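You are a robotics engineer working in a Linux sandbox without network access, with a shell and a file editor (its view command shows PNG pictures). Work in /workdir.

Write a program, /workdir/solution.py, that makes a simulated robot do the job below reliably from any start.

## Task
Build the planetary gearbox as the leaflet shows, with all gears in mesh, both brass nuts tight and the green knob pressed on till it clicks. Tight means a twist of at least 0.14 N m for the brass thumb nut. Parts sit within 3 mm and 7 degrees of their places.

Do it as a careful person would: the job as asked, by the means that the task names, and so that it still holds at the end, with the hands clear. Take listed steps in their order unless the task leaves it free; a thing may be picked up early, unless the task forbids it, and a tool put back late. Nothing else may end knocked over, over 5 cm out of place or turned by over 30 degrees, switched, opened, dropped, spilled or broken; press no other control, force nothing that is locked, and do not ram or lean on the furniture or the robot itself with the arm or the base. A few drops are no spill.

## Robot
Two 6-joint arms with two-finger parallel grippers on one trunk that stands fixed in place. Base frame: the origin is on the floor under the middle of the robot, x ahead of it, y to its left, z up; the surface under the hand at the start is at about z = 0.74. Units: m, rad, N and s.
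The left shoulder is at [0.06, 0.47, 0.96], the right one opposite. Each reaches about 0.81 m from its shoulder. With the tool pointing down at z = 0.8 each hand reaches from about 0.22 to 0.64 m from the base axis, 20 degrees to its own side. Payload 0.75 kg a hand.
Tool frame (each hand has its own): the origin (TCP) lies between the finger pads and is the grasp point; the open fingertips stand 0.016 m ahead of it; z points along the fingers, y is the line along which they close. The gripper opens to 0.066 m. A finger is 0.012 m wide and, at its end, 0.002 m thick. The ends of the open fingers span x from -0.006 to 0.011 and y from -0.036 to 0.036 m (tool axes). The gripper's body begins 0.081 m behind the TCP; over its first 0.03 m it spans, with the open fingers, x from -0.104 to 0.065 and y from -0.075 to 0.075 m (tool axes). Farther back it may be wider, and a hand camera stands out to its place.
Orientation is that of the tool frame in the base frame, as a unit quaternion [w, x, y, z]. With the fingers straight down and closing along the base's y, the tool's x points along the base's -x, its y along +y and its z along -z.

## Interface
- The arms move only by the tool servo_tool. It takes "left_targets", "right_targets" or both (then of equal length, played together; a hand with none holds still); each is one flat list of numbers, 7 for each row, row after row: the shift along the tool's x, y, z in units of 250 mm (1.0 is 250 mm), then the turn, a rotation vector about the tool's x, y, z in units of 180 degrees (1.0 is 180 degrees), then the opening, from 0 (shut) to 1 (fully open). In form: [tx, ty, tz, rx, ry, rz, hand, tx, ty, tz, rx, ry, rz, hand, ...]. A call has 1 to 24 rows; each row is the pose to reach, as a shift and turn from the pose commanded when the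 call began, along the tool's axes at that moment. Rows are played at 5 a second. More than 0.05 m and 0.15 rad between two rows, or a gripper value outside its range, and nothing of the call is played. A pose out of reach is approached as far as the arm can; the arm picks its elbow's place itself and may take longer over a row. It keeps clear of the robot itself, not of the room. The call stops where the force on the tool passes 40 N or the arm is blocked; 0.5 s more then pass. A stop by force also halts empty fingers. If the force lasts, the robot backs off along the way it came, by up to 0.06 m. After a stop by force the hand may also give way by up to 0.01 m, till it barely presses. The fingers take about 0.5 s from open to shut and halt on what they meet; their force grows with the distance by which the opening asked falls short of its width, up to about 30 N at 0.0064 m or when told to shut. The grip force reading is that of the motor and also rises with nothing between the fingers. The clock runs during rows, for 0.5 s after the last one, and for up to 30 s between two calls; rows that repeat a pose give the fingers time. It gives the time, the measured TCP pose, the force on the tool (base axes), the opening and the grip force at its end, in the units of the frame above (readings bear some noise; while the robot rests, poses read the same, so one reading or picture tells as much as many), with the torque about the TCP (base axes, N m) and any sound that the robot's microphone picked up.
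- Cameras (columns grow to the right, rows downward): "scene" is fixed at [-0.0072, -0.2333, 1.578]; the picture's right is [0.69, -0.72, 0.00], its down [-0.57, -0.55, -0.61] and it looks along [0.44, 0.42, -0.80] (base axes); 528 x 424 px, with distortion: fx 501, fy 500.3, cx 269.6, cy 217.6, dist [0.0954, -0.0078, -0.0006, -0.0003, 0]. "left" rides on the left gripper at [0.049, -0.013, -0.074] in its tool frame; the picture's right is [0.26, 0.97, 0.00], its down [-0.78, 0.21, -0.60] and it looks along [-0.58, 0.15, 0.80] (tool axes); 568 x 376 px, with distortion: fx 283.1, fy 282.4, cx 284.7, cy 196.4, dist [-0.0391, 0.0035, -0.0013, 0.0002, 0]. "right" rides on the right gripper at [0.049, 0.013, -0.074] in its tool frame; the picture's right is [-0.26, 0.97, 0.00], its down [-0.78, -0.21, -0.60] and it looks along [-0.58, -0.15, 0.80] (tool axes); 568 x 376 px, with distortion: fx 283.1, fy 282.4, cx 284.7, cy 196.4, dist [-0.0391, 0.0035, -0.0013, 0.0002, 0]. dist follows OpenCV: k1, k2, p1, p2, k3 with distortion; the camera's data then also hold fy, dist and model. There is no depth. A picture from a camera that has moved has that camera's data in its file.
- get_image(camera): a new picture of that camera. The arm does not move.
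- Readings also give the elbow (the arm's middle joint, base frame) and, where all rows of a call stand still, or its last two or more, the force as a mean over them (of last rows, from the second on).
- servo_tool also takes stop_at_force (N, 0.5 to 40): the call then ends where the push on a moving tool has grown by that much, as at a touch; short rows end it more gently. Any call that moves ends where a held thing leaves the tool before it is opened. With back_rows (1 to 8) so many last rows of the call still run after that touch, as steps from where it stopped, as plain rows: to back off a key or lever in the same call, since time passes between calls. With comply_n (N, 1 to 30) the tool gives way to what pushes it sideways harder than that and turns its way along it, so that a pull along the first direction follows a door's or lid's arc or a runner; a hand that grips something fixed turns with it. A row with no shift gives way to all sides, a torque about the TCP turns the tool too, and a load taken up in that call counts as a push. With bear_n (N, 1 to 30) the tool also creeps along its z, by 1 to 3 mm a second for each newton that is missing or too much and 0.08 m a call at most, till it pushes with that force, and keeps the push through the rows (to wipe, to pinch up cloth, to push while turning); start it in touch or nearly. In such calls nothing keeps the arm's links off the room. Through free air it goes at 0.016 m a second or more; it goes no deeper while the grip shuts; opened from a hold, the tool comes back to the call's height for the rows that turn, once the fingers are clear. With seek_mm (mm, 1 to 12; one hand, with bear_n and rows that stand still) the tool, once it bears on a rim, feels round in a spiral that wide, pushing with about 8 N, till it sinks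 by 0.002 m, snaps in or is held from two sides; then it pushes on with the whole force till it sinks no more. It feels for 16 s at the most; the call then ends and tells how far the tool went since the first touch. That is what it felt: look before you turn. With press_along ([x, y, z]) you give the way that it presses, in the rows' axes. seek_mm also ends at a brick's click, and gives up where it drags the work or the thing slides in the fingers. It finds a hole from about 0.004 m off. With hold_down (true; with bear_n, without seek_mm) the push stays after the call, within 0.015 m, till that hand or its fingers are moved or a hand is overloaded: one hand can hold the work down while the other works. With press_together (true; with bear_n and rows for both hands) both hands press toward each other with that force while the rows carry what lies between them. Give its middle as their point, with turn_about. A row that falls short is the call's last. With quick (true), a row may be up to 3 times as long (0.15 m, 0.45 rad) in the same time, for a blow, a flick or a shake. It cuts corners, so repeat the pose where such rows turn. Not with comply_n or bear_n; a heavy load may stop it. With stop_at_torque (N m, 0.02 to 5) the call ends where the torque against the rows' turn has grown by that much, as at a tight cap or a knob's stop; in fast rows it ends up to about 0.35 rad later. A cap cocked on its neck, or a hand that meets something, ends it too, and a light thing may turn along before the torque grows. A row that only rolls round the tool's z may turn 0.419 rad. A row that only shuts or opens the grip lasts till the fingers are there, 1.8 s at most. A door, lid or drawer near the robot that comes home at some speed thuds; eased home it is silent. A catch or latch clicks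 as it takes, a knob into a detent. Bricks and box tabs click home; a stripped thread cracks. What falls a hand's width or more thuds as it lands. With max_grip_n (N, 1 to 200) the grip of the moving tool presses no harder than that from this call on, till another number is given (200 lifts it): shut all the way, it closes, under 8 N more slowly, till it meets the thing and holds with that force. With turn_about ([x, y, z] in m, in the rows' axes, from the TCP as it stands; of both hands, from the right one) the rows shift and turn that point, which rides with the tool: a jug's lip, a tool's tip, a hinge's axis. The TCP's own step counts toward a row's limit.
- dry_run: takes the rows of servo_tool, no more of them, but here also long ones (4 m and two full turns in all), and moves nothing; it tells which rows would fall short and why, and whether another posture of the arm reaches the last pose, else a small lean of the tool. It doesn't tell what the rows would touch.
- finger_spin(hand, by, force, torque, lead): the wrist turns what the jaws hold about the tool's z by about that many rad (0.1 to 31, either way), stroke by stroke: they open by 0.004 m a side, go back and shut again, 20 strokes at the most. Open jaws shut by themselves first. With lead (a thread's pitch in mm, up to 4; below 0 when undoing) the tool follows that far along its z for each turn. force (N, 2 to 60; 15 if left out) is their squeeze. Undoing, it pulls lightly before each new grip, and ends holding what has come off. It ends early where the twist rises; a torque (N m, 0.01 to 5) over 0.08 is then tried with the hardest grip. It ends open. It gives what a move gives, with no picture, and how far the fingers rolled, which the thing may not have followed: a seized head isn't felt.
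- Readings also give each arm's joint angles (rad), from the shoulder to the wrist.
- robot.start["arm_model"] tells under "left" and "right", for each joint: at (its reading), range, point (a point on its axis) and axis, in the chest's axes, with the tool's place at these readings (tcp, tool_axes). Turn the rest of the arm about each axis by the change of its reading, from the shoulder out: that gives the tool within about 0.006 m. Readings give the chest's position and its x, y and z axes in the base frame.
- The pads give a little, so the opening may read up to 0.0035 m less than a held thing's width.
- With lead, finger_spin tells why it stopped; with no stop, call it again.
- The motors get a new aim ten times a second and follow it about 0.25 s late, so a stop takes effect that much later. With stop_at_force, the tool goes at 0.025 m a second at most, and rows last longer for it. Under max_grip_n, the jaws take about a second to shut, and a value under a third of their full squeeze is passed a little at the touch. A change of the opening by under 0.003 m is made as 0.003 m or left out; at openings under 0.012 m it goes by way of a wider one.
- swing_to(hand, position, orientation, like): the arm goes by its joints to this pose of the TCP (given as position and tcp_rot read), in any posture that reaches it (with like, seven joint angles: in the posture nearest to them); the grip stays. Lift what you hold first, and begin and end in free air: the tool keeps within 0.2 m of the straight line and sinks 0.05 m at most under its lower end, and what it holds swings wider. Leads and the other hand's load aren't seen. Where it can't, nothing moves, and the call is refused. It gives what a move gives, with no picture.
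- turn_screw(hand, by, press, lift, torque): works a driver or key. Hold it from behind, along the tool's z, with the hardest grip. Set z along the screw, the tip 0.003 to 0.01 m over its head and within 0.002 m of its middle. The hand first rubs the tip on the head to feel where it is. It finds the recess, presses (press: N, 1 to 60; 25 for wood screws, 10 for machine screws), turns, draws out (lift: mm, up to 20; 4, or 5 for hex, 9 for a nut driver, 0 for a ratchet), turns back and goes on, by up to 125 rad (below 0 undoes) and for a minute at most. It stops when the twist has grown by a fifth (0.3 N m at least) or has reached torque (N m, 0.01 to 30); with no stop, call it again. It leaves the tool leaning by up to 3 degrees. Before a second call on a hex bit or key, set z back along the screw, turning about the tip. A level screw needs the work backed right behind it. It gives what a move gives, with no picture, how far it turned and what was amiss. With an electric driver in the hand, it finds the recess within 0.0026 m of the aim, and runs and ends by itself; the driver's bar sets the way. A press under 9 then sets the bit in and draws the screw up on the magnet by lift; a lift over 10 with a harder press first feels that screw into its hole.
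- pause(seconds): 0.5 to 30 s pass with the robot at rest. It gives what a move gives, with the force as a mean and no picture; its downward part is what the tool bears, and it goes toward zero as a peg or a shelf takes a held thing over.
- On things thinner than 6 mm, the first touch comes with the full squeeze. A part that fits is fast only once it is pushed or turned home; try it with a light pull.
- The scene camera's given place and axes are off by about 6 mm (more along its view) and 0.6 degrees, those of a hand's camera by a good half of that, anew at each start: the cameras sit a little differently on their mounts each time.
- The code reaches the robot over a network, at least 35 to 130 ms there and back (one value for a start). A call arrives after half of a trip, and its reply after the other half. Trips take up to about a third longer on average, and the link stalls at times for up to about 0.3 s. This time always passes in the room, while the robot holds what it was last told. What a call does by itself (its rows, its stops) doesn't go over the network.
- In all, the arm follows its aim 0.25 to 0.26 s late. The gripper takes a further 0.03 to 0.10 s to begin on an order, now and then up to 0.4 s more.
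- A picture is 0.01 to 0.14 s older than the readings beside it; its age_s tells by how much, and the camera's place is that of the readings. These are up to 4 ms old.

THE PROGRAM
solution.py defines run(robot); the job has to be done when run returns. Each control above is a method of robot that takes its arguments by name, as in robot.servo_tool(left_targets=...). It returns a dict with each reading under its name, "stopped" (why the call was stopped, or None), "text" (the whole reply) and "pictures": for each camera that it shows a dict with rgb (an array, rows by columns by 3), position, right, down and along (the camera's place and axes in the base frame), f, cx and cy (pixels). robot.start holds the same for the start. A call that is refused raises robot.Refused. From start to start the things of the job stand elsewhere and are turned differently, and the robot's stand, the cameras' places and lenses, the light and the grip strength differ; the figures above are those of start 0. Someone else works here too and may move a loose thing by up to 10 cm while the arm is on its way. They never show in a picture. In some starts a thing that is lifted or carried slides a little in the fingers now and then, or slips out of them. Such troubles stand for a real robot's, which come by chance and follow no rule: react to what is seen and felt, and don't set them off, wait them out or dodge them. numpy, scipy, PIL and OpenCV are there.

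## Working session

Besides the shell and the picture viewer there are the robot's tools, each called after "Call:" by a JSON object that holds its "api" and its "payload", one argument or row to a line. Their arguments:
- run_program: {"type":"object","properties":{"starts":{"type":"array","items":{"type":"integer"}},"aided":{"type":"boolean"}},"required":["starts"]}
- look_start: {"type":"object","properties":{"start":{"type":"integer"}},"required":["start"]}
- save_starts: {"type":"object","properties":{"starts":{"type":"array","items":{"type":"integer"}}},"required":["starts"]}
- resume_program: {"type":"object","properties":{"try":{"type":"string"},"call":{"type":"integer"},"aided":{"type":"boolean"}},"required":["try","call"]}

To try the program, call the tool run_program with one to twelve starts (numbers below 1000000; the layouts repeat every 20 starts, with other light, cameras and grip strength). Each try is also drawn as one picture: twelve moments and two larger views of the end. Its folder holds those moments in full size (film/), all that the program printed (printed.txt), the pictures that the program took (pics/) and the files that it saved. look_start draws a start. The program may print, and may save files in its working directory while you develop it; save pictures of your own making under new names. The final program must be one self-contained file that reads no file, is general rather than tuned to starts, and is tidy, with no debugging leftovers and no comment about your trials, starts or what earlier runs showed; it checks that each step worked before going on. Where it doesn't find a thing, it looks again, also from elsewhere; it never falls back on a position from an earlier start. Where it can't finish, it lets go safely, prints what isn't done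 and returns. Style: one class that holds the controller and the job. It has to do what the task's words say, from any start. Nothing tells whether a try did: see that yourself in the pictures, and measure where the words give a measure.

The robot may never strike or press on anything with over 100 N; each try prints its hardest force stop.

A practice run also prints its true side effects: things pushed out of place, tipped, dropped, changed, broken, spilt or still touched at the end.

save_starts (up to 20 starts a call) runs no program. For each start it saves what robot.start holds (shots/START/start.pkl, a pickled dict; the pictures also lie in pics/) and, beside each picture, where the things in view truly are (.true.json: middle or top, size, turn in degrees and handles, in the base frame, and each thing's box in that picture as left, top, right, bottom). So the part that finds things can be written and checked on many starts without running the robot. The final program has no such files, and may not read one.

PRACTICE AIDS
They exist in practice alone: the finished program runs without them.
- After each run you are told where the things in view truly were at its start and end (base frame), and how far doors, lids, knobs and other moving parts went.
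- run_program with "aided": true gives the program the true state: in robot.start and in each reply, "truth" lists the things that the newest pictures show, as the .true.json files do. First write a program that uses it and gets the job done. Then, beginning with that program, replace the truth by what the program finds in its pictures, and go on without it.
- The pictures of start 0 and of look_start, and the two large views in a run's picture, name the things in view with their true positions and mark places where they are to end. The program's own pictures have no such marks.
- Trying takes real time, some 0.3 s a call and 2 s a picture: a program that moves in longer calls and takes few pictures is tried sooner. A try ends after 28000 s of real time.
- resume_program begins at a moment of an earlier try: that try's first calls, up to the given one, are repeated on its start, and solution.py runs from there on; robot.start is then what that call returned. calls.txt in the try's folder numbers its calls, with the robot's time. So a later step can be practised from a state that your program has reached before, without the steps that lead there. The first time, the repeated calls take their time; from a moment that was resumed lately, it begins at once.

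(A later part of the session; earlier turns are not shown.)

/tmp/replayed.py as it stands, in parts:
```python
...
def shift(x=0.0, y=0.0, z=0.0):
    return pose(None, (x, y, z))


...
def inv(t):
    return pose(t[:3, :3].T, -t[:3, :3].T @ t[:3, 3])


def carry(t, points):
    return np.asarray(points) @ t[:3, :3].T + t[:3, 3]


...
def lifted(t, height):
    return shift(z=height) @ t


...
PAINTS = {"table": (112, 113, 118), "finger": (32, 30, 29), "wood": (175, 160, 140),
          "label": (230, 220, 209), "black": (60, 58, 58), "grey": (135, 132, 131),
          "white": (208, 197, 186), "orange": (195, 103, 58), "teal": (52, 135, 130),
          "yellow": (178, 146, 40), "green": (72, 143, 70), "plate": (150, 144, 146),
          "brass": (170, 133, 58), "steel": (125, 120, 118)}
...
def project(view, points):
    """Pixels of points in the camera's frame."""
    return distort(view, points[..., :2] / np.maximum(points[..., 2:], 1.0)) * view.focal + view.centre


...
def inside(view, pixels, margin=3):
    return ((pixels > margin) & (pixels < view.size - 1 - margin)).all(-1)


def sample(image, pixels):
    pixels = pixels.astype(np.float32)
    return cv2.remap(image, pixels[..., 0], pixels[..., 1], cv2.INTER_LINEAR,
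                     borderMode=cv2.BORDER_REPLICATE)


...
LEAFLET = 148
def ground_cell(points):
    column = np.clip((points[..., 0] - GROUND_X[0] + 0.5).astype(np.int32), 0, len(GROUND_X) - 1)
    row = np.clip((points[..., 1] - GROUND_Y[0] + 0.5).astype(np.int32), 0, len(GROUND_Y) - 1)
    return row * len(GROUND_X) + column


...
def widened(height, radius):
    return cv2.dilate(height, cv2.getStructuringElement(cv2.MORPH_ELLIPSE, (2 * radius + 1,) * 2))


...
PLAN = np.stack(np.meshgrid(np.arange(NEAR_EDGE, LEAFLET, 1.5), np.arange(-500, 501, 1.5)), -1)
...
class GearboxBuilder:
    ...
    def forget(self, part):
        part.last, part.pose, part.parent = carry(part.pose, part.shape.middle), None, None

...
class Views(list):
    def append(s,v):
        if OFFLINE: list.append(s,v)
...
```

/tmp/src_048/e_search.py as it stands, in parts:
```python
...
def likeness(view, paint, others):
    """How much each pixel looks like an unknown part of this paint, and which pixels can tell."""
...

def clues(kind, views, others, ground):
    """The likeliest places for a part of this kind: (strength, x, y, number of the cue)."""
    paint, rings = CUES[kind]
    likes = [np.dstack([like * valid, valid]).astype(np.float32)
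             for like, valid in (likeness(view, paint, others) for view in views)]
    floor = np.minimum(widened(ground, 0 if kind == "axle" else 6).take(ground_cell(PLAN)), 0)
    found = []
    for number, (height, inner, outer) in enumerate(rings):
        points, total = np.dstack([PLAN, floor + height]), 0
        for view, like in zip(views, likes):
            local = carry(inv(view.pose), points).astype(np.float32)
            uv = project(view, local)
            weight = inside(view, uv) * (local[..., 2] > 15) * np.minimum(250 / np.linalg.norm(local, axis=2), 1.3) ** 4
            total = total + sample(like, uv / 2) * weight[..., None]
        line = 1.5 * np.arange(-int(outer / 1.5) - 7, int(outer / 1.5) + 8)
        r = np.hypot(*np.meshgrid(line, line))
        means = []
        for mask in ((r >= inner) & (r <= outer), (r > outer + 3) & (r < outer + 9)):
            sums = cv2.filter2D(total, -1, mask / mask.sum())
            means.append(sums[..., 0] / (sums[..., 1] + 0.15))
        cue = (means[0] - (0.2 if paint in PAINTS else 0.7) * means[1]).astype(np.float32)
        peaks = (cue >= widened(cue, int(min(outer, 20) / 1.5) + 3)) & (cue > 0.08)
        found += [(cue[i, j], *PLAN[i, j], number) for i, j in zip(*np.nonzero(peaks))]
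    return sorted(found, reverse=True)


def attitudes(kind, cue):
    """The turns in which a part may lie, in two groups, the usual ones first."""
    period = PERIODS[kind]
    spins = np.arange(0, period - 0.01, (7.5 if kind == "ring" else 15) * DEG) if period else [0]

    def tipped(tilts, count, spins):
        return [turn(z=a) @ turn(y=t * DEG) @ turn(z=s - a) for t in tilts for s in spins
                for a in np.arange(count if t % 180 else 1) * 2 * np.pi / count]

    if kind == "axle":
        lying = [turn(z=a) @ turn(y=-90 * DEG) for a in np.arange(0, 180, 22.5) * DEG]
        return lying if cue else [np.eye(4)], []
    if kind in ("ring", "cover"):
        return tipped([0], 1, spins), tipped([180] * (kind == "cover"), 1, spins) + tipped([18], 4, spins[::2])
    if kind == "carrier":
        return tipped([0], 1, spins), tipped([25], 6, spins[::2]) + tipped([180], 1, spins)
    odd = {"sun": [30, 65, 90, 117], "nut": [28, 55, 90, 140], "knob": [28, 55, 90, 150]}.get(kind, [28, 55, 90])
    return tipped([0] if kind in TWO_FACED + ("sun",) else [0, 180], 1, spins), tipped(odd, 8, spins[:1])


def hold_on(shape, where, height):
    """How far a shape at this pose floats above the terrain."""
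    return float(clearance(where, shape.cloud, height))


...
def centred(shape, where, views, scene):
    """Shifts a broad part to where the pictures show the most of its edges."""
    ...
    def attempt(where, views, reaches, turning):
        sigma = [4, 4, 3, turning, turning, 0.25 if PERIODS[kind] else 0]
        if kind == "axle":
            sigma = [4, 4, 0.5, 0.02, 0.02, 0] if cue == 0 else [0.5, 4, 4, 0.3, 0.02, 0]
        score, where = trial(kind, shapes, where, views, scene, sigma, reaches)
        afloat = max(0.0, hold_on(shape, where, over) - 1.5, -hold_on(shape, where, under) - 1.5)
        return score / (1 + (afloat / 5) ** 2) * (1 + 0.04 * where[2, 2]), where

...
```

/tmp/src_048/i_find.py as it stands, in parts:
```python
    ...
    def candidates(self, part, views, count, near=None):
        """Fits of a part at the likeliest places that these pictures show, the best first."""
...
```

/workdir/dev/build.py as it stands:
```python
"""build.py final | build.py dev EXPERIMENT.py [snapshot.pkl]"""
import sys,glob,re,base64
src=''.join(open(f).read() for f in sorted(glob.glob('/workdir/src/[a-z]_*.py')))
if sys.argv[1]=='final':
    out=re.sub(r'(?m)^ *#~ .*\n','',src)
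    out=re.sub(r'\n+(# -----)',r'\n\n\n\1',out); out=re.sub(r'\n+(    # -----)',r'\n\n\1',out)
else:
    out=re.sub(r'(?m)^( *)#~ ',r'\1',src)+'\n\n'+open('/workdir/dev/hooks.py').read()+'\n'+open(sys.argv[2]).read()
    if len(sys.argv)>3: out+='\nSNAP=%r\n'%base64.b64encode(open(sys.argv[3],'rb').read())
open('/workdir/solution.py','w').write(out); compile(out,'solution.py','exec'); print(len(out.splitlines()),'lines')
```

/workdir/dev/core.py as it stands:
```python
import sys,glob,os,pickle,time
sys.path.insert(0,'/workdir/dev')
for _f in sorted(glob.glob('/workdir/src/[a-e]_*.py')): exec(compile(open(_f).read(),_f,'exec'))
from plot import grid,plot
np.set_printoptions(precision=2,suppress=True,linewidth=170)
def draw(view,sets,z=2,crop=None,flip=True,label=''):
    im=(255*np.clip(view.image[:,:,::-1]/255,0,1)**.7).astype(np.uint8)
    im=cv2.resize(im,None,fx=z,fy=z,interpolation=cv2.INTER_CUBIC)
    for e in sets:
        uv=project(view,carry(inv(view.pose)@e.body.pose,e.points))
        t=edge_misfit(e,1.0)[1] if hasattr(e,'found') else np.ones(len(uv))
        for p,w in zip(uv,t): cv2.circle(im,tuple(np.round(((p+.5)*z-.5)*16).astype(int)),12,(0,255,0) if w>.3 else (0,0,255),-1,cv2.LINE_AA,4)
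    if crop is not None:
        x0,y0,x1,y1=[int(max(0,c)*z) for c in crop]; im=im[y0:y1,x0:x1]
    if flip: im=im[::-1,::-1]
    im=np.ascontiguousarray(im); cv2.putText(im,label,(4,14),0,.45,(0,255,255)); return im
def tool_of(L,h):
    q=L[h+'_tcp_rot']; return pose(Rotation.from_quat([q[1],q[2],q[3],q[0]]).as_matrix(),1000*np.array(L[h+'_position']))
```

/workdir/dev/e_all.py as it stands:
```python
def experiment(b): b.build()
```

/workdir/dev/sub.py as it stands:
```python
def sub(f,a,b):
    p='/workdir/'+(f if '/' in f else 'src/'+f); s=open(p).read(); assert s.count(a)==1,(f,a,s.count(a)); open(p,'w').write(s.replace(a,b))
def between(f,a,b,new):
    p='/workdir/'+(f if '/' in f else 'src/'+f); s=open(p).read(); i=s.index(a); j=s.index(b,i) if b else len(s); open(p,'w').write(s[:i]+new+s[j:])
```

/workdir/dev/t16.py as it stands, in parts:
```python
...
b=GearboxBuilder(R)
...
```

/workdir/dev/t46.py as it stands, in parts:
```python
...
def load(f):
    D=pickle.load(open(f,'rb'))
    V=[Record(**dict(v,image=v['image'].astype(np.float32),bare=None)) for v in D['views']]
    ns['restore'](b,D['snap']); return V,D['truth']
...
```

```bash
cd /workdir; cat > dev/t47.py <<'E'
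from core import *
import pickle
out=pickle.load(open('/tmp/maps.pkl','rb'))
def cue(total,inner,outer,k=.7):
    total=total.astype(np.float32)
    line=1.5*np.arange(-int(outer/1.5)-7,int(outer/1.5)+8); r=np.hypot(*np.meshgrid(line,line)); means=[]
    for mask in ((r>=inner)&(r<=outer),(r>outer+3)&(r<outer+9)):
        s=cv2.filter2D(total,-1,mask/mask.sum()); means.append(s[...,0]/(s[...,1]+.15))
    return (means[0]-k*means[1]).astype(np.float32)
def peaks(c,outer):
    p=(c>=widened(c,int(min(outer,20)/1.5)+3))&(c>.08)
    return sorted([(c[i,j],*PLAN[i,j]) for i,j in zip(*np.nonzero(p))],reverse=True)
if __name__=='__main__':
  for name,D in out.items():
    row=name
    for t in D['T']:
        lying=t['tilt']>45; row+=f"\n   {'L' if lying else 'S'} {t['at'].round(0)} "
        for paint,h,outer in ([('gleam',7,6),('odd',7,6),('odd',7,8)] if lying else [('gleam',24,4.5),('odd',24,4.5),('odd',14,5)]):
            P=peaks(cue(D['M'][paint,h],0,outer),outer)
            k=next((k for k,p in enumerate(P) if np.hypot(*(p[1:]-t['at'][:2]))<(13 if lying else 6)),None)
            k2=None if k is None else sum(p[1]<95 for p in P[:k])
            row+=f" | {paint}{h},{outer}: "+('--' if k is None else f"{P[k][0]:.2f} #{k}/{k2} d{np.hypot(*(P[k][1:]-t['at'][:2])):.0f}")
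    print(row)
E
export PYTHONPATH=dev:$PYTHONPATH; python dev/t47.py | grep -v "S .* 12\.\]"
```

```text
039_start101
   L [-154.   21.   -7.]  | gleam7,6: 0.39 #2/1 d3 | odd7,6: 0.66 #2/2 d6 | odd7,8: 0.63 #2/2 d3
   L [-148.   71.   -7.]  | gleam7,6: 0.33 #4/3 d5 | odd7,6: 0.62 #3/3 d6 | odd7,8: 0.61 #3/3 d11
039_start114
   S [-144.  308.    0.]  | gleam24,4.5: 0.20 #8/3 d1 | odd24,4.5: -- | odd14,5: --
   S [-119.  333.    0.]  | gleam24,4.5: 0.15 #13/6 d2 | odd24,4.5: -- | odd14,5: --
039_start116
   L [-174. -100.   -7.]  | gleam7,6: 0.42 #1/0 d5 | odd7,6: 0.57 #7/5 d7 | odd7,8: 0.60 #3/2 d4
039_start128
   S [-117.  327.    0.]  | gleam24,4.5: 0.82 #0/0 d1 | odd24,4.5: 0.73 #2/2 d1 | odd14,5: 0.72 #0/0 d2
041_start127
   L [-146.    1.   -7.]  | gleam7,6: 0.49 #1/0 d3 | odd7,6: 0.56 #6/5 d8 | odd7,8: 0.63 #2/2 d4
041_start130
   S [-142.  -75.    0.]  | gleam24,4.5: 0.49 #1/1 d1 | odd24,4.5: 0.54 #7/5 d2 | odd14,5: --
   L [-172.  -17.   -7.]  | gleam7,6: 0.38 #1/0 d4 | odd7,6: 0.63 #2/2 d4 | odd7,8: 0.63 #2/2 d2
041_start142
   L [-152.  146.   -7.]  | gleam7,6: 0.39 #2/0 d1 | odd7,6: 0.61 #4/3 d7 | odd7,8: 0.61 #4/3 d4
041_start146
   L [-175.  255.   -7.]  | gleam7,6: 0.26 #4/3 d4 | odd7,6: 0.61 #2/2 d6 | odd7,8: 0.58 #3/2 d3
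   S [-141.  -36.    0.]  | gleam24,4.5: 0.51 #1/1 d1 | odd24,4.5: 0.56 #3/2 d1 | odd14,5: 0.54 #7/6 d3
041_start149
   L [-153.  192.   -7.]  | gleam7,6: 0.37 #1/0 d4 | odd7,6: 0.62 #3/2 d4 | odd7,8: 0.63 #2/2 d1
   S [-140.  301.    0.]  | gleam24,4.5: 0.56 #2/1 d0 | odd24,4.5: -- | odd14,5: --
041_start155
   L [-148. -122.   -7.]  | gleam7,6: 0.30 #4/1 d4 | odd7,6: 0.62 #2/1 d6 | odd7,8: 0.62 #2/1 d4
   L [-146.  133.   -7.]  | gleam7,6: 0.36 #3/0 d11 | odd7,6: 0.52 #11/8 d6 | odd7,8: 0.55 #5/4 d9
042_start127
   L [-146.    1.   -7.]  | gleam7,6: 0.50 #1/0 d3 | odd7,6: 0.57 #4/3 d6 | odd7,8: 0.64 #2/2 d4
042_start151
   S [-35. 327.   0.]  | gleam24,4.5: 0.48 #2/2 d4 | odd24,4.5: 0.48 #13/10 d4 | odd14,5: 0.54 #6/4 d3
042_start154
   S [-144.  308.    0.]  | gleam24,4.5: 0.49 #2/2 d1 | odd24,4.5: -- | odd14,5: 0.52 #9/6 d5
   S [-119.  333.    0.]  | gleam24,4.5: 0.79 #0/0 d0 | odd24,4.5: 0.67 #2/2 d0 | odd14,5: 0.67 #2/2 d2
042_start162
   L [-152.  146.   -7.]  | gleam7,6: 0.35 #1/0 d5 | odd7,6: 0.68 #3/3 d5 | odd7,8: 0.67 #2/2 d3
042_start169
   L [-153.  192.   -7.]  | gleam7,6: 0.36 #2/1 d4 | odd7,6: 0.58 #5/4 d5 | odd7,8: 0.59 #3/2 d2
   S [-140.  301.    0.]  | gleam24,4.5: 0.70 #1/1 d0 | odd24,4.5: 0.61 #4/2 d5 | odd14,5: 0.59 #5/4 d0
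047_start15
   L [-148. -122.   -7.]  | gleam7,6: 0.25 #23/3 d5 | odd7,6: 0.53 #8/6 d6 | odd7,8: 0.59 #2/1 d11
   L [-146.  133.   -7.]  | gleam7,6: 0.39 #6/0 d12 | odd7,6: 0.53 #9/7 d11 | odd7,8: 0.55 #4/3 d9
047_start201
   L [-154.   21.   -7.]  | gleam7,6: 0.31 #2/1 d4 | odd7,6: 0.61 #6/5 d6 | odd7,8: 0.59 #3/2 d3
   L [-148.   71.   -7.]  | gleam7,6: 0.28 #4/3 d4 | odd7,6: 0.63 #2/2 d6 | odd7,8: 0.62 #1/1 d11
047_start207
   L [-146.    1.   -7.]  | gleam7,6: 0.46 #1/0 d5 | odd7,6: 0.55 #6/5 d7 | odd7,8: 0.60 #3/2 d3
047_start318
   S [-141.  206.    0.]  | gleam24,4.5: 0.42 #3/2 d1 | odd24,4.5: -- | odd14,5: --
   S [-144.   96.    0.]  | gleam24,4.5: 0.55 #2/1 d1 | odd24,4.5: -- | odd14,5: 0.54 #12/8 d1
048_start15
   L [-148. -122.   -7.]  | gleam7,6: 0.25 #21/3 d5 | odd7,6: 0.53 #8/6 d6 | odd7,8: 0.59 #2/1 d11
   L [-146.  133.   -7.]  | gleam7,6: 0.39 #7/0 d12 | odd7,6: 0.54 #6/4 d11 | odd7,8: 0.55 #4/3 d9
048_start201
   L [-154.   21.   -7.]  | gleam7,6: 0.35 #2/1 d6 | odd7,6: 0.65 #3/3 d6 | odd7,8: 0.62 #2/2 d3
   L [-148.   71.   -7.]  | gleam7,6: 0.28 #4/3 d4 | odd7,6: 0.65 #2/2 d6 | odd7,8: 0.64 #1/1 d11
048_start302
   L [-152.  146.   -7.]  | gleam7,6: 0.39 #2/0 d3 | odd7,6: 0.64 #4/3 d5 | odd7,8: 0.62 #3/2 d3
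048_start306
   L [-175.  255.   -7.]  | gleam7,6: 0.34 #1/0 d4 | odd7,6: 0.65 #2/2 d4 | odd7,8: 0.63 #2/2 d3
   S [-141.  -36.    0.]  | gleam24,4.5: 0.49 #1/1 d1 | odd24,4.5: 0.55 #4/3 d1 | odd14,5: 0.55 #6/5 d4
048_start309
   L [-153.  192.   -7.]  | gleam7,6: 0.37 #1/0 d4 | odd7,6: 0.61 #4/3 d5 | odd7,8: 0.62 #3/2 d1
   S [-140.  301.    0.]  | gleam24,4.5: 0.74 #1/1 d0 | odd24,4.5: 0.64 #1/1 d2 | odd14,5: 0.62 #1/1 d3
048_start310
   S [-142.  -75.    0.]  | gleam24,4.5: 0.47 #1/1 d1 | odd24,4.5: 0.52 #11/8 d2 | odd14,5: 0.58 #3/2 d2
   L [-172.  -17.   -7.]  | gleam7,6: 0.33 #2/1 d4 | odd7,6: 0.64 #3/2 d6 | odd7,8: 0.62 #3/2 d2
048_start316
   L [-174. -100.   -7.]  | gleam7,6: 0.39 #1/0 d4 | odd7,6: 0.60 #6/5 d9 | odd7,8: 0.62 #3/2 d6
```

```bash
cd /workdir; export PYTHONPATH=dev:$PYTHONPATH; grep -n "CUES\|LEAFLET" src/*.py | cut -c1-170; python - <<'E'
from sub import *
between('e_search.py','# For each kind: the paint that gives it away','# The turn about its own axis','''# For each kind: the paint that gives it away, and the ring (height, inner and outer radius) that it fills.
# An axle has one cue for standing and one for lying.
CUES = {"cover": [("odd", 9, 47, 54)], "ring": [("odd", 12, 46, 54)], "carrier": [("teal", 12, 0, 24)],
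        "sun": [("yellow", 16, 0, 17)], "planet": [("orange", 12, 0, 16)], "knob": [("green", 12, 0, 15)],
        "nut": [("brass", 10, 0, 10)], "bearing": [("odd", 8, 5, 12)],
        "axle": [("gleam", 24, 0, 4.5), ("odd", 7, 0, 8)]}
''')
E
sed -n 1,16p src/e_search.py; cat dev/sub.py
```

```text
src/e_land.py:4:LEAFLET = 148
src/e_land.py:28:    return widened(np.maximum(height, np.clip(1.75 * (GROUND_X - LEAFLET), TABLE, 265).astype(np.float32)), radius)
src/e_search.py:4:PLAN = np.stack(np.meshgrid(np.arange(NEAR_EDGE, LEAFLET, 1.5), np.arange(-500, 501, 1.5)), -1)
src/e_search.py:6:CUES = {"cover": ("odd", [(9, 47, 54)]), "ring": ("odd", [(12, 46, 54)]), "carrier": ("teal", [(12, 0, 24)]),
src/e_search.py:29:        region = ~grown((paint != list(PAINTS).index(name)) | (light < 0.9) | (x < NEAR_EDGE) | (x > LEAFLET), 1)
src/e_search.py:33:    view.hues, view.open = hue(colours), ~grown(owner == -2, 2) & (x < LEAFLET + 8)
src/e_search.py:66:    paint, rings = CUES[kind]
src/i_find.py:48:            found = [(1, *near[:2], cue) for cue in range(len(CUES[part.kind][1]))] + found
src/i_find.py:140:        for kind in CUES:
# ---------------------------------------------------------------- searching

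NEAR_EDGE = -212
PLAN = np.stack(np.meshgrid(np.arange(NEAR_EDGE, LEAFLET, 1.5), np.arange(-500, 501, 1.5)), -1)
# For each kind: the paint that gives it away, and the ring (height, inner and outer radius) that it fills.
# An axle has one cue for standing and one for lying.
CUES = {"cover": [("odd", 9, 47, 54)], "ring": [("odd", 12, 46, 54)], "carrier": [("teal", 12, 0, 24)],
        "sun": [("yellow", 16, 0, 17)], "planet": [("orange", 12, 0, 16)], "knob": [("green", 12, 0, 15)],
        "nut": [("brass", 10, 0, 10)], "bearing": [("odd", 8, 5, 12)],
        "axle": [("gleam", 24, 0, 4.5), ("odd", 7, 0, 8)]}
# The turn about its own axis after which a kind looks the same; 0 for a round one.
PERIODS = {"bearing": 0, "carrier": 120 * DEG, "axle": 0, "planet": 30 * DEG, "ring": np.pi, "sun": 30 * DEG,
           "cover": np.pi, "nut": 0, "knob": 0}
PLAUSIBLE = 0.33  # a middling score for a part that is there
TWO_FACED = ("bearing", "axle", "planet", "ring")

def sub(f,a,b):
    p='/workdir/'+(f if '/' in f else 'src/'+f); s=open(p).read(); assert s.count(a)==1,(f,a,s.count(a)); open(p,'w').write(s.replace(a,b))
def between(f,a,b,new):
    p='/workdir/'+(f if '/' in f else 'src/'+f); s=open(p).read(); i=s.index(a); j=s.index(b,i) if b else len(s); open(p,'w').write(s[:i]+new+s[j:])
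```

```bash
cd /workdir; export PYTHONPATH=dev:$PYTHONPATH; python - <<'E'
from sub import *
between('e_search.py','def clues(','def attitudes','''def clues(kind, views, others, ground):
    """The likeliest places for a part of this kind: (rank, x, y, number of the cue)."""
    floor = np.minimum(widened(ground, 0 if kind == "axle" else 6).take(ground_cell(PLAN)), 0)
    found = []
    for number, (paint, height, inner, outer) in enumerate(CUES[kind]):
        points, total = np.dstack([PLAN, floor + height]), 0
        for view in views:
            like, valid = likeness(view, paint, others)
            local = carry(inv(view.pose), points).astype(np.float32)
            uv = project(view, local)
            weight = inside(view, uv) * (local[..., 2] > 15) * np.minimum(250 / np.linalg.norm(local, axis=2), 1.3) ** 4
            total = total + sample(np.dstack([like * valid, valid]).astype(np.float32), uv / 2) * weight[..., None]
        line = 1.5 * np.arange(-int(outer / 1.5) - 7, int(outer / 1.5) + 8)
        r = np.hypot(*np.meshgrid(line, line))
        means = []
        for mask in ((r >= inner) & (r <= outer), (r > outer + 3) & (r < outer + 9)):
            sums = cv2.filter2D(total, -1, mask / mask.sum())
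            means.append(sums[..., 0] / (sums[..., 1] + 0.15))
        cue = (means[0] - (0.2 if paint in PAINTS else 0.7) * means[1]).astype(np.float32)
        peaks = (cue >= widened(cue, int(min(outer, 20) / 1.5) + 3)) & (cue > 0.08)
        strength = cue[peaks] * np.where(PLAN[peaks, 0] > LEAFLET - 50, 0.5, 1)  # the leaflet's glare misleads
        found += [(rank, x, y, number) for rank, (x, y) in enumerate(PLAN[peaks][np.argsort(-strength)])]
    return sorted(found)


''')
sub('i_find.py','''[(1, *near[:2], cue) for cue in range(len(CUES[part.kind][1]))]''','''[(0, *near[:2], cue) for cue in range(len(CUES[part.kind]))]''')
E
cat > dev/t48.py <<'E'
from t46 import *
for f in sys.argv[1:]:
    V,T=load(f); t0=time.time(); b.overview=V
    P=[p for p in b.parts if p.kind=='axle']
    for p in P:
        if p.pose is not None: b.forget(p)
    for p in b.parts:
        if p.kind!='axle' and p.pose is None: print('  unknown',p.kind)
    b.blanks=[]
    F=b.candidates(P[0],V,24); A=[t for t in T if 'axle' in t['name']]
    row=os.path.basename(f)[:-4]+' %.0fs '%(time.time()-t0)
    for s,w in F[:5]:
        m=carry(w,b.shapes['axle'].middle); d=min(np.linalg.norm(t['at']-m) for t in A)
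        row+=f" | {s:.2f} {'L' if abs(w[2,2])<.5 else 'S'} d{d:.0f}"
    print(row,flush=True)
E
S=dev/surv; time (python dev/t48.py $S/04[178]*15*.pkl $S/039*.pkl $S/041*14*.pkl > /tmp/a.log 2>&1 & python dev/t48.py $S/048_start{201,302,306,309,310,316}.pkl $S/047_start{207,318}.pkl $S/042_start15*.pkl >/tmp/b.log 2>&1; wait); cat /tmp/a.log /tmp/b.log
```

```text
041_start155 11s  | 0.60 S d0 | 0.55 L d1 | 0.24 L d11 | 0.17 S d83 | 0.17 L d80
047_start15 10s  | 0.61 S d1 | 0.34 L d10 | 0.33 L d6 | 0.17 S d74 | 0.15 L d216
048_start15 10s  | 0.61 S d0 | 0.35 L d10 | 0.32 L d6 | 0.17 L d160 | 0.14 S d251
039_start101 10s  | 0.61 S d1 | 0.57 L d0 | 0.40 L d6 | 0.23 S d34 | 0.22 S d350
039_start114 10s  | 0.59 S d1 | 0.35 S d2 | 0.30 S d1 | 0.24 S d541 | 0.19 L d651
039_start116 10s  | 0.60 S d1 | 0.56 S d1 | 0.51 L d1 | 0.36 S d100 | 0.34 S d87
039_start128 10s  | 0.57 S d0 | 0.55 S d1 | 0.45 S d1 | 0.20 S d177 | 0.20 L d516
041_start142 9s  | 0.65 S d0 | 0.64 S d1 | 0.54 L d1 | 0.26 L d11 | 0.18 L d376
041_start146 10s  | 0.60 S d0 | 0.49 L d1 | 0.49 S d1 | 0.19 S d108 | 0.16 L d195
041_start149 10s  | 0.58 L d1 | 0.57 S d1 | 0.45 S d1 | 0.20 L d347 | 0.15 S d73
048_start201 11s  | 0.53 S d1 | 0.51 L d1 | 0.42 L d1 | 0.27 S d23 | 0.25 S d347
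048_start302 11s  | 0.56 S d1 | 0.55 S d0 | 0.46 L d1 | 0.21 L d365 | 0.15 L d16
048_start306 12s  | 0.60 S d0 | 0.52 L d1 | 0.50 S d1 | 0.23 S d106 | 0.19 L d196
048_start309 11s  | 0.59 L d1 | 0.53 S d0 | 0.51 S d0 | 0.22 L d339 | 0.22 S d110
048_start310 10s  | 0.65 S d1 | 0.59 L d0 | 0.47 S d1 | 0.22 S d326 | 0.19 L d97
048_start316 10s  | 0.61 S d0 | 0.57 S d1 | 0.52 L d1 | 0.22 S d113 | 0.18 L d342
047_start207 10s  | 0.60 S d1 | 0.55 S d0 | 0.40 L d1 | 0.26 S d326 | 0.21 S d65
047_start318 10s  | 0.55 S d0 | 0.41 S d1 | 0.41 S d1 | 0.20 S d111 | 0.20 L d256
042_start151 10s  | 0.68 S d1 | 0.66 S d0 | 0.46 S d1 | 0.20 S d130 | 0.19 L d367
042_start154 9s  | 0.57 S d1 | 0.51 S d0 | 0.50 S d0 | 0.25 S d188 | 0.24 S d107
real	1m45.376s
user	3m13.181s
sys	0m1.454s
```

```bash
cd /workdir; export PYTHONPATH=dev:$PYTHONPATH; python - <<'E'
from sub import *
between('e_search.py','''    if kind in ("ring", "cover"):
        x, y = centred''','''        trials.sort(key''','''    def attempts(where):
        high, low = (-hold_on(shape, where, floor) for floor in (height, sunk))
        return [attempt(lifted(where, z), views[:2], (8, 4), 0.03 if abs(where[2, 2]) > 0.99 else 0.25)
                for z in [high] + [low] * (high - low > 7)]

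    if kind in ("ring", "cover"):
        x, y = centred(shape, shift(x, y, -hold_on(shape, shift(x, y), sunk)), views, scene)[:2, 3]
    for group in attitudes(kind, cue):
        for attitude in group:
            trials += attempts(shift(x, y) @ attitude @ shift(z=-shape.middle[2] * (0.75 if kind == "sun" else 1)))
        if kind == "axle" and cue and group:  # the clue to a lying one is vague lengthwise
            where = max(trials, key=lambda found: found[0])[1]
            trials += attempts(where @ shift(z=-8)) + attempts(where @ shift(z=8))
''')
E
S=dev/surv; time (python dev/t48.py $S/04[178]*15*.pkl $S/039_start101.pkl > /tmp/a.log 2>&1 & python dev/t48.py $S/048_start{201,302}.pkl $S/047_start207.pkl $S/041_start142.pkl >/tmp/b.log 2>&1; wait); cat /tmp/a.log /tmp/b.log; grep -n "searches" src/*.py | cut -c1-150
```

```text
041_start155 10s  | 0.60 S d0 | 0.55 L d1 | 0.49 L d0 | 0.18 L d81 | 0.17 S d83
047_start15 11s  | 0.61 S d1 | 0.50 L d1 | 0.43 L d1 | 0.17 S d74 | 0.15 L d216
048_start15 9s  | 0.61 S d0 | 0.50 L d1 | 0.42 L d0 | 0.16 L d149 | 0.14 S d251
039_start101 10s  | 0.61 S d1 | 0.58 L d0 | 0.50 L d1 | 0.23 S d34 | 0.22 S d350
048_start201 10s  | 0.53 S d1 | 0.51 L d1 | 0.42 L d1 | 0.27 S d23 | 0.25 S d347
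048_start302 10s  | 0.56 S d1 | 0.55 S d0 | 0.46 L d1 | 0.22 L d372 | 0.13 L d531
047_start207 10s  | 0.60 S d1 | 0.55 S d0 | 0.40 L d1 | 0.26 S d326 | 0.21 S d65
041_start142 10s  | 0.65 S d0 | 0.64 S d1 | 0.54 L d1 | 0.18 L d376 | 0.16 S d116
src/f_core.py:36:                   missed=0, searches=0)
src/i_find.py:81:                if score > least_score(part.kind, where) * 0.88 ** part.searches and not self.phantom(part, where)]
src/i_find.py:108:        """Makes sure of where a part lies, and searches for it if it is not there; tells if it was found.
src/i_find.py:110:        With effort 0 it searches the pictures at hand, with 1 the part's surroundings, with 2 everywhere.
src/i_find.py:132:            part.searches += 1
real	0m41.500s
user	1m20.419s
sys	0m0.929s
```

```bash
cd /workdir; grep "SNAP\|TROUBLE\|STOP\|== screw" runs/048_start207/said.txt | cut -c1-150 | tail -32; python dev/lint.py; python dev/build.py dev dev/e_all.py; cp -r src /tmp/src_049
```

```text
[473] SNAP in planet
[478] SNAP planet
[495] SNAP held planet
[521] SNAP in planet
[541] SNAP planet
[588] SNAP held planet
[616] SNAP in planet
[621] SNAP planet
[643] SNAP held ring
[683] SNAP in ring
[687] SNAP ring
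[736] SNAP held sun
[760] SNAP in sun
[764] SNAP sun
[815] SNAP held cover
[847] SNAP in cover
[851] SNAP cover
[876] SNAP held nut
[896] SNAP in nut
[900] SNAP on nut
[900] == screw left 102 -35.00 1.03
[1135] SNAP nut
[1155] SNAP held nut
[1183] STOP right stopped in row 2 (right hand): the force on the tool passed its limit at 40 N (the reading [ 0.78  1.    0.93 -0.34  0.52 -2.59] []
[1185] STOP right stopped in row 5 (right hand): the force on the tool passed its limit at 40 N (the reading [ 0.77  0.96  1.04 -0.41  0.4  -2.52] []
[1227] SNAP in nut
[1231] SNAP on nut
[1231] == screw left 48 -40.00 0.85
[1668] SNAP nut
[1718] SNAP held knob
[1744] SNAP in knob
[1752] SNAP knob
unused method __getattr__
unused function cheat
attrs never read ['sets', 'seat_now', None]
unused in nut_truth {'b'}
undefined set()
2513 lines
```

Call:
{"api": "run_program", "payload": {
  "starts": [321,326,327,335,322,329,334,333],
  "aided": true
}}

```text
start 321: the program ran to its end; ended at 2899 s after 1567 calls; force stops 1, the hardest at 40 N; side effects: none; picture: runs/049_start321/film.png
truly, at the start (base frame, m): black ball bearing middle [0.539, 0.304, 0.744], turned -107.0 degrees; teal planet carrier middle [0.453, 0.267, 0.76], turned 88.0 degrees; steel planet axle middle [0.53, 0.09, 0.764], turned -21.0 degrees; orange planet gear middle [0.459, -0.164, 0.759], turned -11.0 degrees; steel planet axle middle [0.426, -0.009, 0.745], turned -88.0 degrees; orange planet gear middle [0.531, -0.195, 0.759], turned -70.0 degrees; steel planet axle middle [0.432, 0.041, 0.745], turned 91.0 degrees; orange planet gear middle [0.542, -0.273, 0.759], turned 85.0 degrees; grey ring gear middle [0.634, 0.188, 0.759], turned 83.0 degrees; yellow sun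 gear middle [0.507, -0.383, 0.763], turned -83.0 degrees; white gearbox cover middle [0.642, -0.225, 0.758], turned -90.0 degrees; brass thumb nut middle [0.411, -0.056, 0.746], turned 10.0 degrees; brass thumb nut middle [0.436, -0.247, 0.749], turned -2.0 degrees; green drive knob middle [0.434, -0.338, 0.753], turned 147.0 degrees; black gearbox housing middle [0.58, -0.03, 0.779], turned -90.0 degrees; gearbox kit board middle [0.58, -0.03, 0.75], turned -90.0 degrees
truly, at the end (base frame, m): teal planet carrier middle [0.581, -0.038, 0.767], turned -178.0 degrees; steel planet axle middle [0.555, -0.016, 0.78], turned 18.0 degrees; orange planet gear middle [0.606, -0.014, 0.783], turned -81.0 degrees; steel planet axle middle [0.582, -0.06, 0.78], turned -160.0 degrees; orange planet gear middle [0.554, -0.016, 0.783], turned -112.0 degrees; steel planet axle middle [0.606, -0.014, 0.78], turned 31.0 degrees; orange planet gear middle [0.582, -0.06, 0.783], turned -142.0 degrees; grey ring gear middle [0.581, -0.03, 0.783], turned 89.0 degrees; yellow sun gear middle [0.581, -0.03, 0.792], turned 162.0 degrees; white gearbox cover middle [0.581, -0.03, 0.796], turned -90.0 degrees; brass thumb nut middle [0.581, 0.032, 0.805], turned 47.0 degrees; brass thumb nut middle [0.581, -0.092, 0.805], turned -136.0 degrees; green drive knob middle [0.581, -0.03, 0.812], turned 15.0 degrees
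Trying again: the bearing is not where it was.
Trying again: the nut is not where it was.
The gearbox is built.
calls 1567 cpu 232 MB 524

start 326: the program ran to its end; ended at 2535 s after 1377 calls; force stops 0; side effects: none; picture: runs/049_start326/film.png
truly, at the start (base frame, m): black ball bearing middle [0.596, 0.426, 0.756], turned 56.0 degrees; teal planet carrier middle [0.454, 0.246, 0.76], turned -174.0 degrees; steel planet axle middle [0.405, 0.375, 0.745], turned 87.0 degrees; orange planet gear middle [0.537, 0.01, 0.759], turned -169.0 degrees; steel planet axle middle [0.563, 0.226, 0.764], turned -117.0 degrees; orange planet gear middle [0.545, -0.055, 0.759], turned -90.0 degrees; steel planet axle middle [0.439, 0.084, 0.752], turned 101.0 degrees; orange planet gear middle [0.525, -0.129, 0.759], turned -126.0 degrees; grey ring gear middle [0.642, 0.315, 0.759], turned -90.0 degrees; yellow sun gear middle [0.473, -0.191, 0.775], turned -82.0 degrees; white gearbox cover middle [0.642, -0.075, 0.758], turned -90.0 degrees; brass thumb nut middle [0.477, 0.004, 0.758], turned 83.0 degrees; brass thumb nut middle [0.436, -0.143, 0.746], turned 87.0 degrees; green drive knob middle [0.433, -0.086, 0.753], turned -123.0 degrees; black gearbox housing middle [0.58, 0.12, 0.779], turned -90.0 degrees; gearbox kit board middle [0.58, 0.12, 0.75], turned -90.0 degrees
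truly, at the end (base frame, m): teal planet carrier middle [0.584, 0.126, 0.767], turned -19.0 degrees; steel planet axle middle [0.591, 0.147, 0.78], turned -98.0 degrees; orange planet gear middle [0.552, 0.114, 0.783], turned -131.0 degrees; steel planet axle middle [0.552, 0.113, 0.78], turned 28.0 degrees; orange planet gear middle [0.591, 0.147, 0.783], turned -38.0 degrees; steel planet axle middle [0.601, 0.096, 0.78], turned 77.0 degrees; orange planet gear middle [0.601, 0.097, 0.783], turned 21.0 degrees; grey ring gear middle [0.581, 0.12, 0.783], turned -90.0 degrees; yellow sun gear middle [0.581, 0.119, 0.792], turned -13.0 degrees; white gearbox cover middle [0.581, 0.119, 0.796], turned -90.0 degrees; brass thumb nut middle [0.581, 0.181, 0.805], turned 148.0 degrees; brass thumb nut middle [0.581, 0.057, 0.805], turned 99.0 degrees; green drive knob middle [0.581, 0.119, 0.812], turned -168.0 degrees
The gearbox is built.
calls 1377 cpu 215 MB 513

start 327: the program ran to its end; ended at 3198 s after 1655 calls; force stops 0; side effects: none; picture: runs/049_start327/film.png
truly, at the start (base frame, m): black ball bearing middle [0.535, 0.215, 0.756], turned -90.0 degrees; teal planet carrier middle [0.468, 0.399, 0.752], turned -138.0 degrees; steel planet axle middle [0.434, 0.071, 0.745], turned 142.0 degrees; orange planet gear middle [0.545, -0.05, 0.759], turned -90.0 degrees; steel planet axle middle [0.461, 0.279, 0.764], turned -37.0 degrees; orange planet gear middle [0.55, -0.161, 0.759], turned 156.0 degrees; steel planet axle middle [0.534, 0.173, 0.764], turned -5.0 degrees; orange planet gear middle [0.49, -0.114, 0.759], turned 42.0 degrees; grey ring gear middle [0.649, 0.236, 0.759], turned 11.0 degrees; yellow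 sun gear middle [0.598, -0.29, 0.763], turned 154.0 degrees; white gearbox cover middle [0.669, -0.147, 0.758], turned -58.0 degrees; brass thumb nut middle [0.459, -0.038, 0.758], turned -10.0 degrees; brass thumb nut middle [0.441, -0.076, 0.749], turned 91.0 degrees; green drive knob middle [0.473, -0.188, 0.759], turned -2.0 degrees; black gearbox housing middle [0.58, 0.07, 0.779], turned -90.0 degrees; gearbox kit board middle [0.58, 0.07, 0.75], turned -90.0 degrees
truly, at the end (base frame, m): teal planet carrier middle [0.575, 0.072, 0.767], turned 66.0 degrees; orange planet gear middle [0.554, 0.081, 0.783], turned -60.0 degrees; steel planet axle middle [0.606, 0.087, 0.78], turned 87.0 degrees; orange planet gear middle [0.585, 0.04, 0.783], turned 150.0 degrees; steel planet axle middle [0.554, 0.081, 0.78], turned -71.0 degrees; orange planet gear middle [0.605, 0.087, 0.783], turned 121.0 degrees; grey ring gear middle [0.581, 0.069, 0.783], turned 90.0 degrees; yellow sun gear middle [0.581, 0.069, 0.792], turned -32.0 degrees; white gearbox cover middle [0.581, 0.069, 0.796], turned -90.0 degrees; brass thumb nut middle [0.581, 0.131, 0.805], turned -51.0 degrees; brass thumb nut middle [0.581, 0.007, 0.805], turned -53.0 degrees; green drive knob middle [0.581, 0.069, 0.812], turned -151.0 degrees
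The gearbox is built.
calls 1655 cpu 267 MB 889

start 335: the program ran to its end; ended at 2426 s after 1262 calls; force stops 0; side effects: none; picture: runs/049_start335/film.png
truly, at the start (base frame, m): black ball bearing middle [0.502, 0.302, 0.756], turned 178.0 degrees; teal planet carrier middle [0.454, 0.425, 0.76], turned 127.0 degrees; steel planet axle middle [0.382, -0.002, 0.745], turned 91.0 degrees; orange planet gear middle [0.495, 0.0, 0.759], turned -90.0 degrees; steel planet axle middle [0.384, 0.253, 0.745], turned 91.0 degrees; orange planet gear middle [0.495, -0.055, 0.759], turned -90.0 degrees; steel planet axle middle [0.552, 0.216, 0.764], turned -134.0 degrees; orange planet gear middle [0.385, -0.186, 0.753], turned -50.0 degrees; grey ring gear middle [0.592, 0.315, 0.759], turned -90.0 degrees; yellow sun gear middle [0.611, -0.183, 0.775], turned -150.0 degrees; white gearbox cover middle [0.592, -0.075, 0.758], turned -90.0 degrees; brass thumb nut middle [0.432, -0.01, 0.758], turned -90.0 degrees; brass thumb nut middle [0.387, -0.06, 0.746], turned 105.0 degrees; green drive knob middle [0.451, -0.109, 0.759], turned 80.0 degrees; black gearbox housing middle [0.53, 0.12, 0.779], turned -90.0 degrees; gearbox kit board middle [0.53, 0.12, 0.75], turned -90.0 degrees
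truly, at the end (base frame, m): black ball bearing middle [0.531, 0.119, 0.762], turned -172.0 degrees; teal planet carrier middle [0.527, 0.126, 0.767], turned 24.0 degrees; steel planet axle middle [0.513, 0.095, 0.78], turned 176.0 degrees; orange planet gear middle [0.518, 0.147, 0.783], turned -3.0 degrees; orange planet gear middle [0.513, 0.095, 0.783], turned -34.0 degrees; steel planet axle middle [0.518, 0.147, 0.78], turned -15.0 degrees; orange planet gear middle [0.561, 0.116, 0.783], turned -64.0 degrees; grey ring gear middle [0.531, 0.119, 0.783], turned -90.0 degrees; yellow sun gear middle [0.531, 0.119, 0.792], turned -144.0 degrees; white gearbox cover middle [0.531, 0.119, 0.796], turned -90.0 degrees; brass thumb nut middle [0.53, 0.057, 0.805], turned -42.0 degrees; brass thumb nut middle [0.531, 0.181, 0.805], turned -35.0 degrees; green drive knob middle [0.531, 0.119, 0.812], turned 156.0 degrees
The gearbox is built.
calls 1262 cpu 229 MB 520

start 322: the program ran to its end; ended at 2107 s after 1153 calls; force stops 0; side effects: none; picture: runs/049_start322/film.png
truly, at the start (base frame, m): black ball bearing middle [0.39, 0.182, 0.756], turned 21.0 degrees; teal planet carrier middle [0.286, 0.288, 0.75], turned 98.0 degrees; steel planet axle middle [0.278, 0.216, 0.745], turned -79.0 degrees; orange planet gear middle [0.294, 0.056, 0.756], turned 142.0 degrees; steel planet axle middle [0.395, 0.217, 0.764], turned 73.0 degrees; orange planet gear middle [0.395, -0.105, 0.759], turned -90.0 degrees; steel planet axle middle [0.441, 0.218, 0.764], turned -116.0 degrees; orange planet gear middle [0.395, -0.16, 0.759], turned -90.0 degrees; grey ring gear middle [0.484, 0.319, 0.759], turned -25.0 degrees; yellow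 sun gear middle [0.382, -0.32, 0.753], turned 171.0 degrees; white gearbox cover middle [0.513, -0.151, 0.758], turned -16.0 degrees; brass thumb nut middle [0.461, -0.043, 0.758], turned -172.0 degrees; brass thumb nut middle [0.281, -0.153, 0.746], turned -102.0 degrees; green drive knob middle [0.348, -0.211, 0.759], turned 179.0 degrees; black gearbox housing middle [0.43, 0.07, 0.779], turned -90.0 degrees; gearbox kit board middle [0.43, 0.07, 0.75], turned -90.0 degrees
truly, at the end (base frame, m): teal planet carrier middle [0.437, 0.066, 0.767], turned -122.0 degrees; orange planet gear middle [0.432, 0.1, 0.783], turned -132.0 degrees; steel planet axle middle [0.404, 0.056, 0.78], turned 104.0 degrees; orange planet gear middle [0.404, 0.056, 0.783], turned 47.0 degrees; steel planet axle middle [0.431, 0.1, 0.78], turned 98.0 degrees; orange planet gear middle [0.456, 0.054, 0.783], turned 18.0 degrees; grey ring gear middle [0.43, 0.07, 0.783], turned 90.0 degrees; yellow sun gear middle [0.431, 0.07, 0.792], turned -6.0 degrees; white gearbox cover middle [0.43, 0.07, 0.796], turned 90.0 degrees; brass thumb nut middle [0.43, 0.132, 0.805], turned 137.0 degrees; green drive knob middle [0.431, 0.07, 0.812], turned -73.0 degrees; blue cloth middle [0.614, 0.515, 0.763], its own corners [[0.537, 0.538, 0.741], [0.544, 0.426, 0.747], [0.691, 0.549, 0.741], [0.598, 0.576, 0.758]], 21% lying open
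The gearbox is built.
calls 1153 cpu 185 MB 522

start 329: the program ran to its end; ended at 2089 s after 1101 calls; force stops 0; side effects: none; picture: runs/049_start329/film.png
truly, at the start (base frame, m): black ball bearing middle [0.366, 0.331, 0.756], turned 91.0 degrees; teal planet carrier middle [0.375, 0.258, 0.762], turned -33.0 degrees; steel planet axle middle [0.451, 0.309, 0.764], turned -76.0 degrees; orange planet gear middle [0.395, -0.1, 0.759], turned -90.0 degrees; steel planet axle middle [0.277, 0.212, 0.745], turned -111.0 degrees; orange planet gear middle [0.375, -0.203, 0.759], turned -45.0 degrees; steel planet axle middle [0.29, 0.321, 0.752], turned -127.0 degrees; orange planet gear middle [0.276, -0.134, 0.747], turned -105.0 degrees; grey ring gear middle [0.492, 0.215, 0.759], turned -90.0 degrees; yellow sun gear middle [0.323, -0.359, 0.757], turned 2.0 degrees; white gearbox cover middle [0.52, -0.224, 0.758], turned 63.0 degrees; brass thumb nut middle [0.308, -0.089, 0.758], turned -176.0 degrees; brass thumb nut middle [0.288, -0.241, 0.746], turned 116.0 degrees; green drive knob middle [0.321, -0.196, 0.759], turned 85.0 degrees; black gearbox housing middle [0.43, 0.02, 0.779], turned -90.0 degrees; gearbox kit board middle [0.43, 0.02, 0.75], turned -90.0 degrees
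truly, at the end (base frame, m): grey ring gear middle [0.43, 0.019, 0.783], turned 90.0 degrees; white gearbox cover middle [0.43, 0.019, 0.796], turned 90.0 degrees; green drive knob middle [0.43, 0.02, 0.812], turned -48.0 degrees; blue cloth middle [0.614, 0.465, 0.763], its own corners [[0.537, 0.488, 0.741], [0.544, 0.376, 0.747], [0.691, 0.499, 0.741], [0.598, 0.526, 0.758]], 21% lying open
Trying again: the cover slipped out of the fingers.
The gearbox is built.
calls 1101 cpu 186 MB 519

start 334: the program ran to its end; ended at 2299 s after 1208 calls; force stops 0; side effects: none; picture: runs/049_start334/film.png
truly, at the start (base frame, m): black ball bearing middle [0.45, 0.293, 0.756], turned 52.0 degrees; teal planet carrier middle [0.397, 0.199, 0.753], turned -137.0 degrees; steel planet axle middle [0.386, 0.478, 0.752], turned -83.0 degrees; orange planet gear middle [0.495, 0.05, 0.759], turned -90.0 degrees; steel planet axle middle [0.411, 0.503, 0.752], turned 151.0 degrees; orange planet gear middle [0.495, -0.005, 0.759], turned -90.0 degrees; steel planet axle middle [0.523, 0.477, 0.764], turned -107.0 degrees; orange planet gear middle [0.495, -0.06, 0.759], turned -90.0 degrees; grey ring gear middle [0.592, 0.365, 0.759], turned -90.0 degrees; yellow sun gear middle [0.436, -0.204, 0.753], turned 119.0 degrees; white gearbox cover middle [0.621, -0.108, 0.758], turned 71.0 degrees; brass thumb nut middle [0.417, 0.034, 0.758], turned -145.0 degrees; brass thumb nut middle [0.447, -0.063, 0.758], turned -80.0 degrees; green drive knob middle [0.392, -0.08, 0.755], turned 61.0 degrees; black gearbox housing middle [0.53, 0.17, 0.779], turned -90.0 degrees; gearbox kit board middle [0.53, 0.17, 0.75], turned -90.0 degrees
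truly, at the end (base frame, m): teal planet carrier middle [0.538, 0.169, 0.767], turned -94.0 degrees; steel planet axle middle [0.514, 0.145, 0.78], turned 159.0 degrees; orange planet gear middle [0.561, 0.168, 0.783], turned -68.0 degrees; steel planet axle middle [0.561, 0.168, 0.78], turned 37.0 degrees; orange planet gear middle [0.514, 0.145, 0.783], turned -7.0 degrees; steel planet axle middle [0.518, 0.197, 0.78], turned -102.0 degrees; orange planet gear middle [0.518, 0.197, 0.783], turned -8.0 degrees; grey ring gear middle [0.531, 0.17, 0.783], turned -90.0 degrees; yellow sun gear middle [0.531, 0.17, 0.792], turned 104.0 degrees; white gearbox cover middle [0.531, 0.17, 0.796], turned 90.0 degrees; brass thumb nut middle [0.53, 0.108, 0.805], turned -137.0 degrees; brass thumb nut middle [0.53, 0.232, 0.805], turned -170.0 degrees; green drive knob middle [0.531, 0.17, 0.812], turned 123.0 degrees
The gearbox is built.
calls 1208 cpu 195 MB 422

start 333: the program ran to its end; ended at 2288 s after 1152 calls; force stops 0; side effects: none; picture: runs/049_start333/film.png
truly, at the start (base frame, m): black ball bearing middle [0.381, 0.243, 0.756], turned 35.0 degrees; teal planet carrier middle [0.282, 0.368, 0.749], turned 84.0 degrees; steel planet axle middle [0.431, 0.224, 0.764], turned 111.0 degrees; orange planet gear middle [0.395, 0.0, 0.759], turned -90.0 degrees; steel planet axle middle [0.434, 0.021, 0.764], turned 38.0 degrees; orange planet gear middle [0.395, -0.055, 0.759], turned -90.0 degrees; steel planet axle middle [0.291, 0.147, 0.752], turned -170.0 degrees; orange planet gear middle [0.395, -0.11, 0.759], turned -90.0 degrees; grey ring gear middle [0.509, 0.367, 0.759], turned 63.0 degrees; yellow sun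 gear middle [0.386, -0.254, 0.763], turned 68.0 degrees; white gearbox cover middle [0.522, -0.139, 0.758], turned -111.0 degrees; brass thumb nut middle [0.276, 0.045, 0.746], turned -177.0 degrees; brass thumb nut middle [0.349, -0.068, 0.758], turned -36.0 degrees; green drive knob middle [0.289, -0.184, 0.754], turned 129.0 degrees; black gearbox housing middle [0.43, 0.12, 0.779], turned -90.0 degrees; gearbox kit board middle [0.43, 0.12, 0.75], turned -90.0 degrees
truly, at the end (base frame, m): orange planet gear middle [0.406, 0.103, 0.783], turned 95.0 degrees; orange planet gear middle [0.428, 0.151, 0.783], turned -25.0 degrees; orange planet gear middle [0.458, 0.108, 0.783], turned -27.0 degrees; grey ring gear middle [0.431, 0.12, 0.783], turned -90.0 degrees; yellow sun gear middle [0.431, 0.121, 0.792], turned -38.0 degrees; white gearbox cover middle [0.431, 0.12, 0.796], turned 90.0 degrees; brass thumb nut middle [0.43, 0.058, 0.805], turned 145.0 degrees; brass thumb nut middle [0.431, 0.182, 0.805], turned -96.0 degrees; green drive knob middle [0.431, 0.121, 0.812], turned -4.0 degrees; blue cloth middle [0.614, 0.565, 0.763], its own corners [[0.537, 0.589, 0.741], [0.544, 0.476, 0.747], [0.691, 0.599, 0.741], [0.598, 0.627, 0.758]], 21% lying open
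Trying again: the nut cannot be taken to its place in this grip.
The gearbox is built.
calls 1152 cpu 207 MB 415
```

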